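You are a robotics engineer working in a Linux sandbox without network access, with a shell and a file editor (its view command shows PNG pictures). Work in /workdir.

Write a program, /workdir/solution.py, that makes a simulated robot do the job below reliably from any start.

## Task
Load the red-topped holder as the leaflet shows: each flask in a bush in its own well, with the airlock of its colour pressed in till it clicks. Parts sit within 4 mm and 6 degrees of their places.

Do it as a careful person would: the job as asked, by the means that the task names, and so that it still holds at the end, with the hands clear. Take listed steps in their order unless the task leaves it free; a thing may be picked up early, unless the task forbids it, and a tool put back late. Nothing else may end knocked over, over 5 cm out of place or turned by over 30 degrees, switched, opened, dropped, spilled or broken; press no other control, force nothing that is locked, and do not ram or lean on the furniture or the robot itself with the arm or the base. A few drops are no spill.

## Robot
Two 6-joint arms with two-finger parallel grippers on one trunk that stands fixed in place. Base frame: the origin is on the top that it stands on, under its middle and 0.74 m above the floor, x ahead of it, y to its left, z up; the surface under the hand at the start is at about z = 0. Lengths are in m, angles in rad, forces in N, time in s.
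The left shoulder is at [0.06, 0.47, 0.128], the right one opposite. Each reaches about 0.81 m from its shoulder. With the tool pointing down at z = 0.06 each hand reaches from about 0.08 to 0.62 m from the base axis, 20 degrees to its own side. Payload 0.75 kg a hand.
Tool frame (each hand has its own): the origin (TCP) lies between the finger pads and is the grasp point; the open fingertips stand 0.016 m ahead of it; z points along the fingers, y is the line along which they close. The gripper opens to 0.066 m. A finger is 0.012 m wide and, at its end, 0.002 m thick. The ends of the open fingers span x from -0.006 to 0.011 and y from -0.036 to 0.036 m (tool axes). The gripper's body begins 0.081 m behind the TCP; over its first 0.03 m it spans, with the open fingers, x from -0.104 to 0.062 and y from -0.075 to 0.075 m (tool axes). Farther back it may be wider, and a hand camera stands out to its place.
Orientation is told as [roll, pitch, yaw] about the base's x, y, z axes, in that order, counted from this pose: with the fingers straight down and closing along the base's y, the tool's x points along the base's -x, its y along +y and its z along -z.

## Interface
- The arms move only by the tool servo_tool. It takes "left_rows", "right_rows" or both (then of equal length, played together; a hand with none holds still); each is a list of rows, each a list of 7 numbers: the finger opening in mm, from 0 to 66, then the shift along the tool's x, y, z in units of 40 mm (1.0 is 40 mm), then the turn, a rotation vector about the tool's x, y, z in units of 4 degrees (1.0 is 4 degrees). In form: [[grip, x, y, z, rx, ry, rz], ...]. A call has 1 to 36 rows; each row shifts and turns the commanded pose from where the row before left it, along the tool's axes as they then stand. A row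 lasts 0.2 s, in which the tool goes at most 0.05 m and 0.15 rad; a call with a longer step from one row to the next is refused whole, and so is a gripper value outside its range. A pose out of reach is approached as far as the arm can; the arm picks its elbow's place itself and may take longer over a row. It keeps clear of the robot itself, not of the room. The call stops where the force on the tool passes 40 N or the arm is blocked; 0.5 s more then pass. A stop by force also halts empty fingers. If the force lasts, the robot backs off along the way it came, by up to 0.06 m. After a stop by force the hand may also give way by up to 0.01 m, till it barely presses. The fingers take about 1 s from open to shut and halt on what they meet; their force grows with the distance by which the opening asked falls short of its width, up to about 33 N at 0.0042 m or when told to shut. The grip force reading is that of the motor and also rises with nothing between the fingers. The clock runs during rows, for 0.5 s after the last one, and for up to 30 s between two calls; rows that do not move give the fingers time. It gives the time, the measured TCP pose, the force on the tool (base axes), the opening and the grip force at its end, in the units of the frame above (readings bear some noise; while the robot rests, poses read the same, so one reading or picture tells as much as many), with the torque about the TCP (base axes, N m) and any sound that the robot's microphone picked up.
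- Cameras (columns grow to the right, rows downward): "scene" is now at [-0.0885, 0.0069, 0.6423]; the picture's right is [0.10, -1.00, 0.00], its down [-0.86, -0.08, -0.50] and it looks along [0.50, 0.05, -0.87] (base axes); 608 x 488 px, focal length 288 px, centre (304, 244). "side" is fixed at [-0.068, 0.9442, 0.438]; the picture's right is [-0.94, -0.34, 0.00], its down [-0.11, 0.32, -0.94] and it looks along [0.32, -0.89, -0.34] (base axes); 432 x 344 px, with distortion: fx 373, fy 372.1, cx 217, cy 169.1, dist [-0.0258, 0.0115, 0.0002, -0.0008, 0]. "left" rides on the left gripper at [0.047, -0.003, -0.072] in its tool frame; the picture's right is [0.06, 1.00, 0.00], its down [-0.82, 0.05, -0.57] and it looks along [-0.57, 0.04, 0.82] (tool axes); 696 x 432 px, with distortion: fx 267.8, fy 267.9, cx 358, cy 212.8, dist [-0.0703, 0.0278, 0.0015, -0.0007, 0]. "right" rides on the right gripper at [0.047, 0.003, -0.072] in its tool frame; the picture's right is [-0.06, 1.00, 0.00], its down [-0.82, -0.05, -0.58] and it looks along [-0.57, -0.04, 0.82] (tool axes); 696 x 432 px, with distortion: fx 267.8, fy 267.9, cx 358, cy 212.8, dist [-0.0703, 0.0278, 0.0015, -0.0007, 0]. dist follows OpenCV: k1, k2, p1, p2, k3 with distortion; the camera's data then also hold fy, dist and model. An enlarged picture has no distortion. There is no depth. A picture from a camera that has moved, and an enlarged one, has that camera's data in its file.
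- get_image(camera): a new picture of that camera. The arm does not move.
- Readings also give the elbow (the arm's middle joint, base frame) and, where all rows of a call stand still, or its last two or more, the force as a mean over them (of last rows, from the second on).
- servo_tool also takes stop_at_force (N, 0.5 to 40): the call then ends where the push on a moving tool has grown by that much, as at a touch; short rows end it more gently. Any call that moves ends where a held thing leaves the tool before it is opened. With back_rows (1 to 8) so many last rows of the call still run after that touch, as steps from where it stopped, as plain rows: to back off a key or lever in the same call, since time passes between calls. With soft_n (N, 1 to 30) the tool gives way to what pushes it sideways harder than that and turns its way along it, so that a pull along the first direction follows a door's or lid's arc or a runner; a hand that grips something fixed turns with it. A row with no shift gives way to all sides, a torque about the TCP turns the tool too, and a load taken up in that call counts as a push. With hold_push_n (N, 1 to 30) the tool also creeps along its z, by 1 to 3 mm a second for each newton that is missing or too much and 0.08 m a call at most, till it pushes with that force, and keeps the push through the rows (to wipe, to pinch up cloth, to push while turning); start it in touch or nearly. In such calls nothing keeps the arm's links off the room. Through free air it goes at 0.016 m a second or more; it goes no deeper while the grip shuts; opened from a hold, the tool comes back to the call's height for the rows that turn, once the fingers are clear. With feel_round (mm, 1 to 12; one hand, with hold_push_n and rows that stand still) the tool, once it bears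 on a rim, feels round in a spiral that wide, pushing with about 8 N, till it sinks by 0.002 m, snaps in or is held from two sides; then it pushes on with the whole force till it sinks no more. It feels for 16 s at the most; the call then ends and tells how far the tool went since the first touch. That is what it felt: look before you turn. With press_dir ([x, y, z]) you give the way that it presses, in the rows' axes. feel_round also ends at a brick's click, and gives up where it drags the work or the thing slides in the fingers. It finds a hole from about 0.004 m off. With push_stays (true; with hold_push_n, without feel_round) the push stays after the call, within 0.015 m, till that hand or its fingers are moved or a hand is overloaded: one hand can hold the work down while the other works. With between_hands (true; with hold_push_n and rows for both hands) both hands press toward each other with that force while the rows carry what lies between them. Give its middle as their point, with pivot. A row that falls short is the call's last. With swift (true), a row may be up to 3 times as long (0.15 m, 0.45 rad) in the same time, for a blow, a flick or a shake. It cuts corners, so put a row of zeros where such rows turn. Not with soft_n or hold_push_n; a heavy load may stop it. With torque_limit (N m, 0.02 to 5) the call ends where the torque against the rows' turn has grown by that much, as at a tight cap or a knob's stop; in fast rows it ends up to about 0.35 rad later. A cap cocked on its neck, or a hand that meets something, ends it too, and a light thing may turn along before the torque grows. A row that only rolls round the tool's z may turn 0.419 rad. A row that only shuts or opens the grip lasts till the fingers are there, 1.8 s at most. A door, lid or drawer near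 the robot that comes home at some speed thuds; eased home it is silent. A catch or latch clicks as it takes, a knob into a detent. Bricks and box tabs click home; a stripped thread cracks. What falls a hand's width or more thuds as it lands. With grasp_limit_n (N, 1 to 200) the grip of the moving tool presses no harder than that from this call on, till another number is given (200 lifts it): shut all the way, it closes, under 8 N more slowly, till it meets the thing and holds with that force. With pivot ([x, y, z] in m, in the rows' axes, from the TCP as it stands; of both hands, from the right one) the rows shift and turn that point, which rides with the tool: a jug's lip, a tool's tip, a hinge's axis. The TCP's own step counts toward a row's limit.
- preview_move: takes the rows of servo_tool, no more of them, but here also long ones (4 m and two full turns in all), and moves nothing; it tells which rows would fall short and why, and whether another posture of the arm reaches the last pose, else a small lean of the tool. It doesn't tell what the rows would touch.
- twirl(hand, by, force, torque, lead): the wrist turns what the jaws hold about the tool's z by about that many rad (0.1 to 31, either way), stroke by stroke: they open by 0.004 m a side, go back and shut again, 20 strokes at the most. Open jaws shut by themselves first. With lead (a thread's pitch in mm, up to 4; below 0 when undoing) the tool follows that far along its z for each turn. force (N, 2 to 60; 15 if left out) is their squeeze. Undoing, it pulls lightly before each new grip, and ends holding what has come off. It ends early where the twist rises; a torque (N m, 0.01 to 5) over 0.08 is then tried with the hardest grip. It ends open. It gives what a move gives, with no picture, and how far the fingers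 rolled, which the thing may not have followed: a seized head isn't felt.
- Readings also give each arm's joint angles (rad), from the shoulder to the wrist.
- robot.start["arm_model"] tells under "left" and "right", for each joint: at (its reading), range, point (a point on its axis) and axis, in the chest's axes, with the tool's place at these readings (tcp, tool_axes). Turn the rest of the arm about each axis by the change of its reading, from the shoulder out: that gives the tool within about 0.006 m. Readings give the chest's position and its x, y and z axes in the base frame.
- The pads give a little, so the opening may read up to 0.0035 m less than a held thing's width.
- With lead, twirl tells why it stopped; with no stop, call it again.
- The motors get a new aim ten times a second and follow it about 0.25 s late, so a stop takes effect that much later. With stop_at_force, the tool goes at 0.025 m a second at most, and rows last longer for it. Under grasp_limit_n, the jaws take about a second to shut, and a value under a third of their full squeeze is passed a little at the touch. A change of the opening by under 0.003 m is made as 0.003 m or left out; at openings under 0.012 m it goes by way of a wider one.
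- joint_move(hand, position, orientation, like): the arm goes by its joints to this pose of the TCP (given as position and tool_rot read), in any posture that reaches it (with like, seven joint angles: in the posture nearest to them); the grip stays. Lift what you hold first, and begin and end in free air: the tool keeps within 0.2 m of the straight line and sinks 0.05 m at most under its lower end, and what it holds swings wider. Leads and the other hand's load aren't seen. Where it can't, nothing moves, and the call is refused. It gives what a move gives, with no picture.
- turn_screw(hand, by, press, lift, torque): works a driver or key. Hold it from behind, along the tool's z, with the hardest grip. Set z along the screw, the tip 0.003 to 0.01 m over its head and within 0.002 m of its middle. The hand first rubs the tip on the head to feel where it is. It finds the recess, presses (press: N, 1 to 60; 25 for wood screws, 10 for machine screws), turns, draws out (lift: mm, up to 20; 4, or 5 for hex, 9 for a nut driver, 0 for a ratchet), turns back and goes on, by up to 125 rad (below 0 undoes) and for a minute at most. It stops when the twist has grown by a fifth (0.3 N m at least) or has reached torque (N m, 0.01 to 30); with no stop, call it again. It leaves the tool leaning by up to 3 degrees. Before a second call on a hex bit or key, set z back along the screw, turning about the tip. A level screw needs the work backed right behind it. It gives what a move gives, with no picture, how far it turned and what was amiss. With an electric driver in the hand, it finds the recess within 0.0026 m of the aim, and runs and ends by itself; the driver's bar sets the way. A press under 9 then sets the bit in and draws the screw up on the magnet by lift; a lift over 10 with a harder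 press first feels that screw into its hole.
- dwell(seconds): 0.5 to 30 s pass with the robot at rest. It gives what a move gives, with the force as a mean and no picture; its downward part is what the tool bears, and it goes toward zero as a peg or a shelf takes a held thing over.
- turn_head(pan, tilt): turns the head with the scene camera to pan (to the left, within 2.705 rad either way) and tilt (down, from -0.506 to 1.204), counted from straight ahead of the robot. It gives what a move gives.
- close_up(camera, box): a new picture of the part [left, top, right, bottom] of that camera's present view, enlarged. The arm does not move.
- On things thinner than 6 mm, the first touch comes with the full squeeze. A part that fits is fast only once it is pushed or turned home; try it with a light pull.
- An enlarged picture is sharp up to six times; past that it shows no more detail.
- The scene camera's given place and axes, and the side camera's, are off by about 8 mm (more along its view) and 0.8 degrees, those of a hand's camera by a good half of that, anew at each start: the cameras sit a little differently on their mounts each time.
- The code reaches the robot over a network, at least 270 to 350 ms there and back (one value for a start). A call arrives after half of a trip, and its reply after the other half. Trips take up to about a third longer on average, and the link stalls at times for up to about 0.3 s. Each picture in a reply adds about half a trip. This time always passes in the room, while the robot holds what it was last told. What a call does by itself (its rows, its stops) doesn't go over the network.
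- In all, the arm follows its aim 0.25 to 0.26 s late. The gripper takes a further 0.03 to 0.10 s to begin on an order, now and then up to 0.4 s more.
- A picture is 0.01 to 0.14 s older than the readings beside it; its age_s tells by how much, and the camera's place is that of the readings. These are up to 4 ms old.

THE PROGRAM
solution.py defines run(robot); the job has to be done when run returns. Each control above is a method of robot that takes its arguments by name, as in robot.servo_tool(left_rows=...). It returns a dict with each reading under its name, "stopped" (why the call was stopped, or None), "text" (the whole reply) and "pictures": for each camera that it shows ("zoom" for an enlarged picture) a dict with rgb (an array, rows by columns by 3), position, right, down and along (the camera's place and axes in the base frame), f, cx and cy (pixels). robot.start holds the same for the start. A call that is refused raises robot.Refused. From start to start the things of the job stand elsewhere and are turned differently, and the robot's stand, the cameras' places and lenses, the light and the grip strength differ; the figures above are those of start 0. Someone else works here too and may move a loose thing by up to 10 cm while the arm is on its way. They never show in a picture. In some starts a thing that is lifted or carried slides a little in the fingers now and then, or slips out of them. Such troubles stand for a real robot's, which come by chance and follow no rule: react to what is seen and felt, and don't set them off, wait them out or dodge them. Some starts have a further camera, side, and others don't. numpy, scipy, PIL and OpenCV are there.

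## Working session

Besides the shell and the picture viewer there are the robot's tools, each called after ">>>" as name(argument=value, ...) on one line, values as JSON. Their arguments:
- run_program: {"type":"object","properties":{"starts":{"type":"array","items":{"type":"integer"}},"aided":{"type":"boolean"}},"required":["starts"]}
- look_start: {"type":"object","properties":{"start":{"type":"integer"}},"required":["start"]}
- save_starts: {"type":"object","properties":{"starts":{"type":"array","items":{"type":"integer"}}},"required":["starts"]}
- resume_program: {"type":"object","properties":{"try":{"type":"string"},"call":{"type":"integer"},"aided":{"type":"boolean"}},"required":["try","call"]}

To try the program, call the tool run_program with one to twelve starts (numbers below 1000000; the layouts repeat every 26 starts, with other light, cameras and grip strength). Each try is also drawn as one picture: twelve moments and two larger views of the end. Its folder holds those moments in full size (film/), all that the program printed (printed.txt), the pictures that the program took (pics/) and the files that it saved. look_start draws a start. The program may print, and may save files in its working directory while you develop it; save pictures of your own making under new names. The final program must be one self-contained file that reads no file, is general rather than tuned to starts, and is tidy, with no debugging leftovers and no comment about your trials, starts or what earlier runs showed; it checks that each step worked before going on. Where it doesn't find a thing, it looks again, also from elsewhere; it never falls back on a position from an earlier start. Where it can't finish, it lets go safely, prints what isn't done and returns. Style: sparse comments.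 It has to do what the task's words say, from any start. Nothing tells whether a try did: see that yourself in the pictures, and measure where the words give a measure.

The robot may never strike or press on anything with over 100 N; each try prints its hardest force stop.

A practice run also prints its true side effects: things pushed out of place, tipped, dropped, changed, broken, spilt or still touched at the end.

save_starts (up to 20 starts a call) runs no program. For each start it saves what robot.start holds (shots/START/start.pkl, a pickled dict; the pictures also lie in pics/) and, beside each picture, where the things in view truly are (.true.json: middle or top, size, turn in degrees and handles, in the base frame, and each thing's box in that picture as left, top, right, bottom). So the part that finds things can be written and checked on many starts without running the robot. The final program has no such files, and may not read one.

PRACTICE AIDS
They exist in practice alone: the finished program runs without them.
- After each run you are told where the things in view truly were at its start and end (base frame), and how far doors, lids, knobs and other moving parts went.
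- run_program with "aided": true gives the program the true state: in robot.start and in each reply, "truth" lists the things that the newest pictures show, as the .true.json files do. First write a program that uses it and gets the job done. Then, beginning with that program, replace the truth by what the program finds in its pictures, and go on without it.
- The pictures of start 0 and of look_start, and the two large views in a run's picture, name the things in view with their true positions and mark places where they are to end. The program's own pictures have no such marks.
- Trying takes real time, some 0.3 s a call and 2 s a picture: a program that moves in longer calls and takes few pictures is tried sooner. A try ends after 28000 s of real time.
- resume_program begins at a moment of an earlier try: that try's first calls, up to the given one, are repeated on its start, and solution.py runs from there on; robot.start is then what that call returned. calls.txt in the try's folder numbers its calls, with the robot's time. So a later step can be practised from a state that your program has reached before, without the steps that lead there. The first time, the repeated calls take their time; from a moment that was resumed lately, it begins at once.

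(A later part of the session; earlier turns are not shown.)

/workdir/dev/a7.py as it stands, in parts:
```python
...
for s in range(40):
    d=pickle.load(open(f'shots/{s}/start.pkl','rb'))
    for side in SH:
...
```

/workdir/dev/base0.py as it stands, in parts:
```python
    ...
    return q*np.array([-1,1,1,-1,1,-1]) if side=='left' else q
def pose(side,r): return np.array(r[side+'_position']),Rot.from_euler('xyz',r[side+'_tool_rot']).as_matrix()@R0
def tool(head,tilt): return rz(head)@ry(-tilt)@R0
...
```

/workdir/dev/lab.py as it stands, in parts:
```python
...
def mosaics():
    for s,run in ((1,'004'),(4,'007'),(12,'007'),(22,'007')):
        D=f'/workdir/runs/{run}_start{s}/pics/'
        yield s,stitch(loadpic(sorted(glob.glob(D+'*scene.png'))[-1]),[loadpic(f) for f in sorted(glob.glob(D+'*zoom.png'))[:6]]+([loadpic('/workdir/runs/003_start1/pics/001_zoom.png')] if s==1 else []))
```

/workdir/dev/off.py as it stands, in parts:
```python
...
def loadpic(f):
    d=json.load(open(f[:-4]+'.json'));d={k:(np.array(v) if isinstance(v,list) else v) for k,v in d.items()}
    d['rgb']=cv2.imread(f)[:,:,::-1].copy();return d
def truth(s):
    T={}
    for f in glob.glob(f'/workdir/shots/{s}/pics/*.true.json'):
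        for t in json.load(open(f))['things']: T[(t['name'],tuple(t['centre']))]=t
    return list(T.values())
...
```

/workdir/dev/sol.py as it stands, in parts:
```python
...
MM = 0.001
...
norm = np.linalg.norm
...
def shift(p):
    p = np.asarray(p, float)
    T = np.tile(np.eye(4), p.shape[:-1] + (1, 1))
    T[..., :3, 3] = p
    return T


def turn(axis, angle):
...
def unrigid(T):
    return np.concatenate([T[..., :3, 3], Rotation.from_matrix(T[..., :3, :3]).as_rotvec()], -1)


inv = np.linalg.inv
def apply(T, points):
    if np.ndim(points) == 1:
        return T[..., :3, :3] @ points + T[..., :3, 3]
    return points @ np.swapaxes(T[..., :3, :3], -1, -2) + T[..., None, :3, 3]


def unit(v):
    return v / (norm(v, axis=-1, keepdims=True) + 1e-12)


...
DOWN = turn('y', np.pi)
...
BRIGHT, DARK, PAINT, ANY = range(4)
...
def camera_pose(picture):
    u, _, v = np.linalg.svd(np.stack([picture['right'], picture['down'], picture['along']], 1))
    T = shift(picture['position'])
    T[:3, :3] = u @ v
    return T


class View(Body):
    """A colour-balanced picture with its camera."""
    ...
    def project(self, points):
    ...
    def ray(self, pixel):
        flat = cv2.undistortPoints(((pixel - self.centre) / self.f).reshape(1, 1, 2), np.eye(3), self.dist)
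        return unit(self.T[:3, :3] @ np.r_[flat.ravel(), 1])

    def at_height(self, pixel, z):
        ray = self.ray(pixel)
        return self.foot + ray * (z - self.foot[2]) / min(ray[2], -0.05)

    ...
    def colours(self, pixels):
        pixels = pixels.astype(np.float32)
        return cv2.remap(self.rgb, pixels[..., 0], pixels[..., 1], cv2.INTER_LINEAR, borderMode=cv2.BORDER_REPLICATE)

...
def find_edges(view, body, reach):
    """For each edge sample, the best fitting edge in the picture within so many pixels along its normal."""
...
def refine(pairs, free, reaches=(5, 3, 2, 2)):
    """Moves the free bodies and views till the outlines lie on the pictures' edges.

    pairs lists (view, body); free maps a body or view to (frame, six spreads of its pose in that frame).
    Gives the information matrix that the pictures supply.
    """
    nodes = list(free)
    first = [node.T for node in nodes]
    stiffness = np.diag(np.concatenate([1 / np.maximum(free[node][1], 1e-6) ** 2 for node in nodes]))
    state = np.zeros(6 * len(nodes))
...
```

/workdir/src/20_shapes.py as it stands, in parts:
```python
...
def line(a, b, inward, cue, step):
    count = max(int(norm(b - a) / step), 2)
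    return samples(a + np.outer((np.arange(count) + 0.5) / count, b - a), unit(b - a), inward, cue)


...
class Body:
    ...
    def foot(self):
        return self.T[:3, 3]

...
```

View /workdir/tmp/a.png

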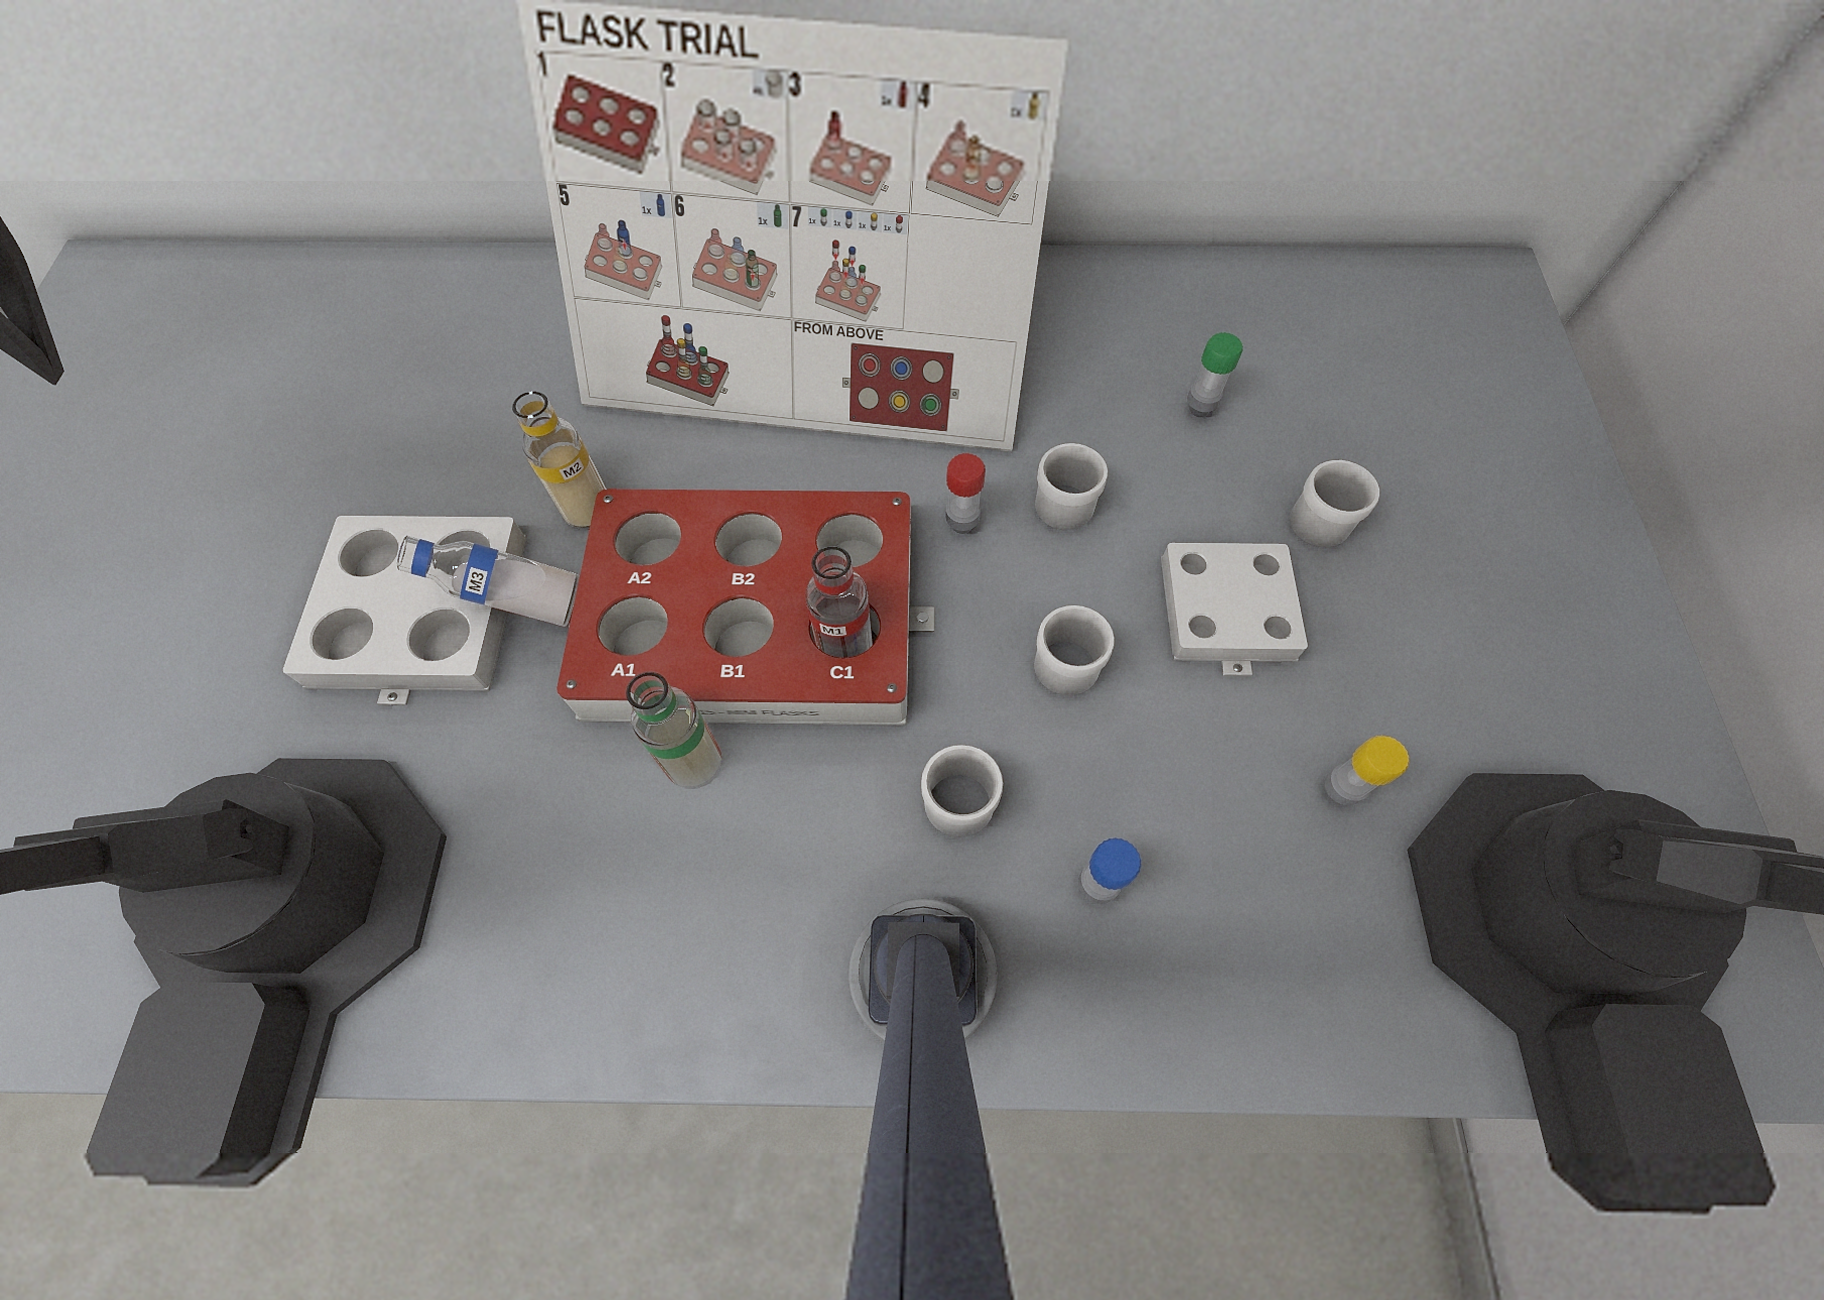

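View /workdir/runs/003_start1/pics/001_zoom.png

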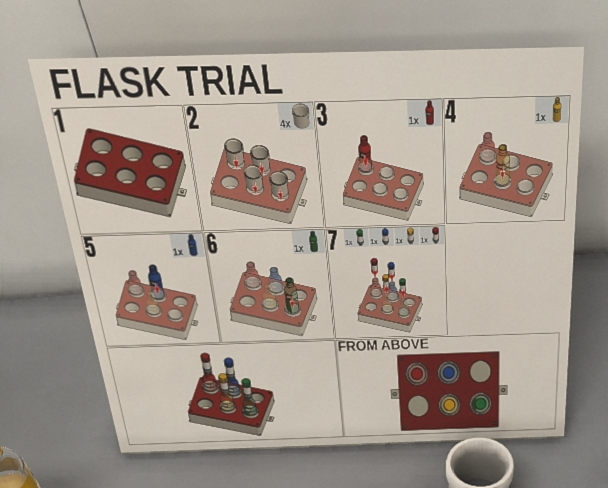

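```bash
cd /workdir && cat > dev/b4.py <<'EOF'
from lab import *
C=pickle.load(open('tmp/cams2.pkl','rb'))
V={s:View(d,C[s]) for s,d in mosaics()}
v=V[22]
H=lambda u,z:v.at_height(np.array(u,float),z)[:2]*1e3
print('left base',[H(u,.016)-[60,470] for u in((279,758),(386,761),(444,836),(414,947),(329,1013),(297,1145))])
print('right base',[H(u,.016)-[60,-470] for u in((1583,775),(1474,773),(1410,850),(1436,962),(1519,1031),(1553,1165))])
for z in(.028,.032,.036):
  print(z,'rack1',[H(u,z) for u in((337,516),(514,517),(472,675),(283,673),(368,553),(342,633),(439,634))],'foot',H((488,689),0),H((302,688),0))
  print(z,'rack2',[H(u,z) for u in((1167,543),(1290,544),(1308,651),(1179,649),(1194,563),(1266,564),(1202,626),(1278,627))],'foot',H((1173,660),0),H((1298,661),0))
print('post',[H(u,.005) for u in((925,899),(850,978),(998,978))])
print('table',[H(u,0) for u in((70,240),(1530,247),(1700,660),(400,1099),(1400,1117))])
# leaflet
def board(x,P):return apply(shift([x[0],x[1],x[2]])@turn('z',x[3])@turn('y',-x[4]),P)
U=np.array([(580,405),(1013,450),(1067,39),(517,0)],float)
def res(x):
    P=np.array([[0,.21,0],[0,-.21,0],[x[5],-.21,0],[x[6],.21,0]]);return (v.project(board(x,P))-U).ravel()
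r=least_squares(res,[.51,.1,0,-.12,1.05,.3,.3]);print(r.x*1e3,r.fun)
g=np.stack(np.meshgrid(np.arange(310,-10,-.5),np.arange(220,-220,-.5),[0],indexing='ij'),-1)[:,:,0]*MM
d=loadpic('runs/003_start1/pics/001_zoom.png');v=View(d,C[1]);U=np.array([(121,452),(564,436),(583,47),(28,59)],float)
r=least_squares(res,[.51,.1,0,-.12,1.05,.3,.3]);print(r.x*1e3,r.fun,[t for t in truth(1) if t['name']=='leaflet'])
im=v.colours(v.project(board(r.x,g.reshape(-1,3))).reshape(*g.shape[:2],2)).clip(0,255).astype(np.uint8)[:,:,::-1].copy()
cv2.imwrite('tmp/a.png',im)
EOF
python3 dev/b4.py
```

```text
left base [array([99.79, 36.3 ]), array([ 98.36, -48.62]), array([  38.31, -108.61]), array([ -43.95, -106.64]), array([-89.63, -58.83]), array([-171.98,  -61.9 ])]
right base [array([ 98.85, -38.11]), array([99.41, 45.24]), array([ 37.31, 108.04]), array([-44.03, 107.7 ]), array([-89.39,  61.88]), array([-171.1 ,   62.27])]
0.028 rack1 [array([383.86, 517.81]), array([384.51, 361.69]), array([228.6 , 363.67]), array([228.52, 516.58]), array([345.17, 479.76]), array([266.02, 479.53]), array([266.04, 399.33])] foot [230.08 364.08] [229.06 520.02]
0.028 rack2 [array([ 363.33, -206.62]), array([ 363.48, -311.84]), array([ 258.78, -309.19]), array([ 259.36, -205.32]), array([ 343.  , -227.33]), array([ 342.68, -288.17]), array([ 281.15, -226.54]), array([ 280.94, -288.55])] foot [ 264.54 -208.76] [ 264.87 -313.62]
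0.032 rack1 [array([380.77, 514.4 ]), array([381.41, 359.32]), array([226.54, 361.28]), array([226.46, 513.17]), array([342.34, 476.6 ]), array([263.71, 476.38]), array([263.73, 396.71])] foot [230.08 364.08] [229.06 520.02]
0.032 rack2 [array([ 360.38, -205.23]), array([ 360.53, -309.75]), array([ 256.52, -307.12]), array([ 257.1 , -203.94]), array([ 340.18, -225.81]), array([ 339.87, -286.24]), array([ 278.74, -225.02]), array([ 278.54, -286.62])] foot [ 264.54 -208.76] [ 264.87 -313.62]
0.036 rack1 [array([377.68, 510.99]), array([378.32, 356.94]), array([224.49, 358.9 ]), array([224.4 , 509.77]), array([339.51, 473.45]), array([261.4 , 473.22]), array([261.43, 394.08])] foot [230.08 364.08] [229.06 520.02]
0.036 rack2 [array([ 357.43, -203.84]), array([ 357.58, -307.66]), array([ 254.26, -305.05]), array([ 254.84, -202.56]), array([ 337.37, -224.28]), array([ 337.05, -284.31]), array([ 276.33, -223.5 ]), array([ 276.13, -284.68])] foot [ 264.54 -208.76] [ 264.87 -313.62]
post [array([58.09, -1.58]), array([ 0.54, 51.56]), array([  2.06, -54.23])]
table [array([774.03, 944.01]), array([ 775.73, -648.33]), array([ 269.96, -650.32]), array([-83.47, 356.59]), array([ -84.38, -323.75])]
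[ 508.36  128.4     7.65 -121.01 1029.82  300.26  299.4 ] [-0.05  0.27 -0.5  -0.33  0.41  0.05  0.02 -0.  ]
[ 481.6     8.72    5.94  -69.69 1040.26  299.86  300.17] [-0.19  0.32 -0.4  -0.3   0.31  0.02  0.16 -0.04] []
```

View /workdir/tmp/a.png

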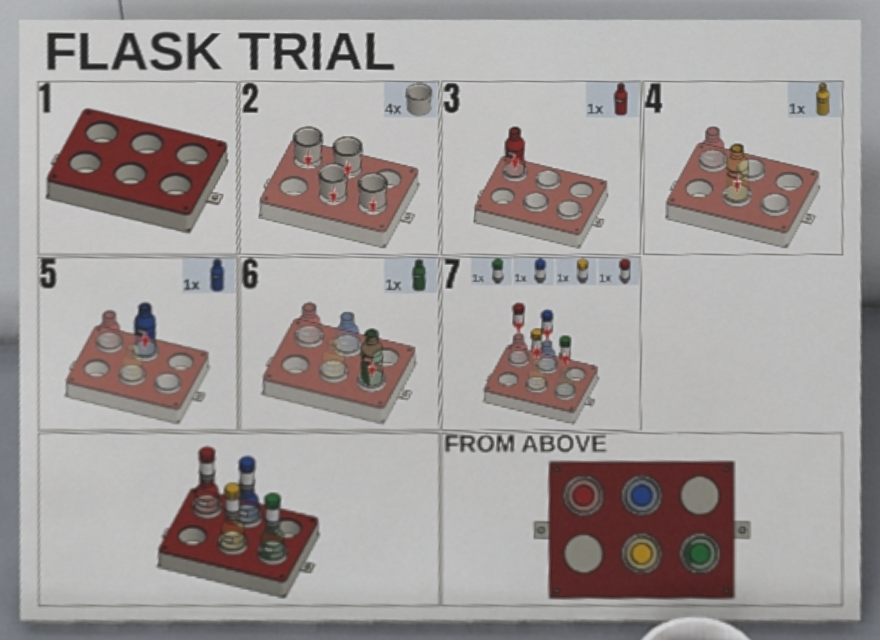

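```bash
cd /workdir && cat > dev/b5.py <<'EOF'
from lab import *
C=pickle.load(open('tmp/cams2.pkl','rb'))
V={s:View(d,C[s]) for s,d in mosaics()}
class L(Body):
    def edges(s,eye):return s.c
P=np.array([(101.6,36,10),(101.6,-42,10),(42,-101.6,10),(-42,-101.6,10),(-88,-55.6,10),(-170,-55.6,10)])*MM
for side,sg in(('left',1),('right',-1)):
  for a,b in zip(P,P[1:]):
    o=[]
    a=a*[1,sg,1]+[.06,.47*sg,0];b=b*[1,sg,1]+[.06,.47*sg,0];inw=np.cross(unit(b-a),Z)*sg
    for v in V.values():
        l=L(np.eye(4));l.c=line(a,b,inw,DARK,.004);e=find_edges(v,l,6);k=e.weight>.9
        o.append(np.median([(v.at_height(u+n*f,.01)-a)@-inw for u,n,f in zip(e.pixel[k],e.normal[k],e.offset[k])])*1e3)
    print(side,a*1e3,np.array(o),'per mm lower',(v.foot-a)@-inw/.63)
# fingers
def tool(r,s):
    T=shift(r[s+'_position']);T[:3,:3]=Rotation.from_euler('xyz',r[s+'_tool_rot']).as_matrix();return T@DOWN
R=[];M={'left':[],'right':[]}
for s in range(40):
    d=pickle.load(open(f'shots/{s}/start.pkl','rb'))
    for side in M:
        p=d['pictures'][side];v=View(p,inv(tool(d,side))@camera_pose(p));M[side].append(unrigid(v.T))
        g=v.rgb.mean(2);th=np.percentile(g,12)*1.0+.45*(np.percentile(g,55)-np.percentile(g,12));dark=((v.rgb.max(2)<th)).astype(np.uint8)
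        n,lab=cv2.connectedComponents(dark);row=[]
        for sg in(-1,1):
            u=np.rint(v.project(np.array([4,40*sg,-8])*MM)).astype(int);w=lab[u[1]-15:u[1]+15,u[0]-15:u[0]+15]
            if not w.any():break
            k=np.bincount(w[w>0]).argmax()
            c=max(cv2.findContours((lab==k).astype(np.uint8),cv2.RETR_EXTERNAL,cv2.CHAIN_APPROX_NONE)[0],key=len)[:,0].astype(float)
            t=v.project(np.array([0,33*sg,16])*MM);near=norm(c-t,axis=1)<60
            if not near.any():break
            iA=np.argmax(c@[-sg*.6,-.8]-1e4*~near);iB=np.argmax(c@[-sg*1,.03 if side=='left' else .03]-1e4*~near);dr=1 if (iB-iA)%len(c)<len(c)/2 else -1
            row.append([c[iA],c[iB],c[(iB+dr*50)%len(c)],c[(iB+dr*150)%len(c)],c[(iA-dr*30)%len(c)],c[(iA-dr*80)%len(c)]])
        if len(row)==2:R.append([[v.foot+v.ray(u)*((yy*MM*sg-v.foot[1])/v.ray(u)[1]) for u,yy in zip(r,(33,33,33,33,39,46))] for r,sg in zip(row,(-1,1))])
R=np.array(R)*1e3;print(len(R));print(np.median(R,0));m=R.mean(1);print(np.median(m,0),1.48*np.median(np.abs(m-np.median(m,0)),0))
for s in M:print(np.mean(M[s],0)*1e3,np.std(M[s],0)*1e3)
EOF
python3 dev/b5.py
```

```text
left [161.6 506.   10. ] [0.38 0.12 0.36 0.77] per mm lower -0.38679748089492505
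left [161.6 428.   10. ] [1.87 1.73 1.81 2.45] per mm lower 0.2034174719786163
left [102.  368.4  10. ] [ 4.96  4.98  5.01 -1.63] per mm lower 0.5798700539890278
left [ 18.  368.4  10. ] [4.84 4.88 4.85 4.73] per mm lower 0.5223617186277985
left [-28.  414.4  10. ] [4.09 4.58 4.4  0.94] per mm lower 0.6528859270038421
right [ 161.6 -506.    10. ] [0.57 0.71 0.48 0.45] per mm lower -0.38679748089492505
right [ 161.6 -428.    10. ] [1.57 2.26 1.78 2.06] per mm lower 0.2103355936768793
right [ 102.  -368.4   10. ] [ 4.53 -2.63  4.88 -2.4 ] per mm lower 0.5896537555208586
right [  18.  -368.4   10. ] [4.36 4.41 4.7  5.  ] per mm lower 0.5292798403260373
right [ -28.  -414.4   10. ] [ 3.97 -3.36  4.41 -1.23] per mm lower 0.6626696285356699
80
[[[  8.74 -33.    15.98]
  [ -2.21 -33.    16.38]
  [ -5.57 -33.    -8.36]
  [-10.74 -33.   -38.45]
  [ 11.06 -39.     4.64]
  [ 13.98 -46.   -11.  ]]

 [[  9.18  33.    15.7 ]
  [ -2.36  33.    17.26]
  [ -5.7   33.    -7.62]
  [-10.99  33.   -38.35]
  [ 10.96  39.     5.38]
  [ 13.54  46.   -10.58]]]
[[  8.4    0.    15.18]
 [ -2.48   0.    15.72]
 [ -5.84   0.    -8.4 ]
 [-11.06   0.   -38.34]
 [ 10.39   0.     4.9 ]
 [ 13.44   0.   -10.19]] [[4.6  0.   6.41]
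 [4.83 0.   6.57]
 [4.26 0.   4.57]
 [4.4  0.   2.82]
 [4.13 0.   4.32]
 [3.88 0.   3.41]]
[  47.44   -2.83  -72.49 -490.29 -461.38 1459.95] [0.71 0.4  0.85 0.99 1.2  1.23]
[  47.72    2.96  -71.78 -468.96 -497.62 1574.64] [0.93 0.81 0.31 1.01 1.33 1.23]
```

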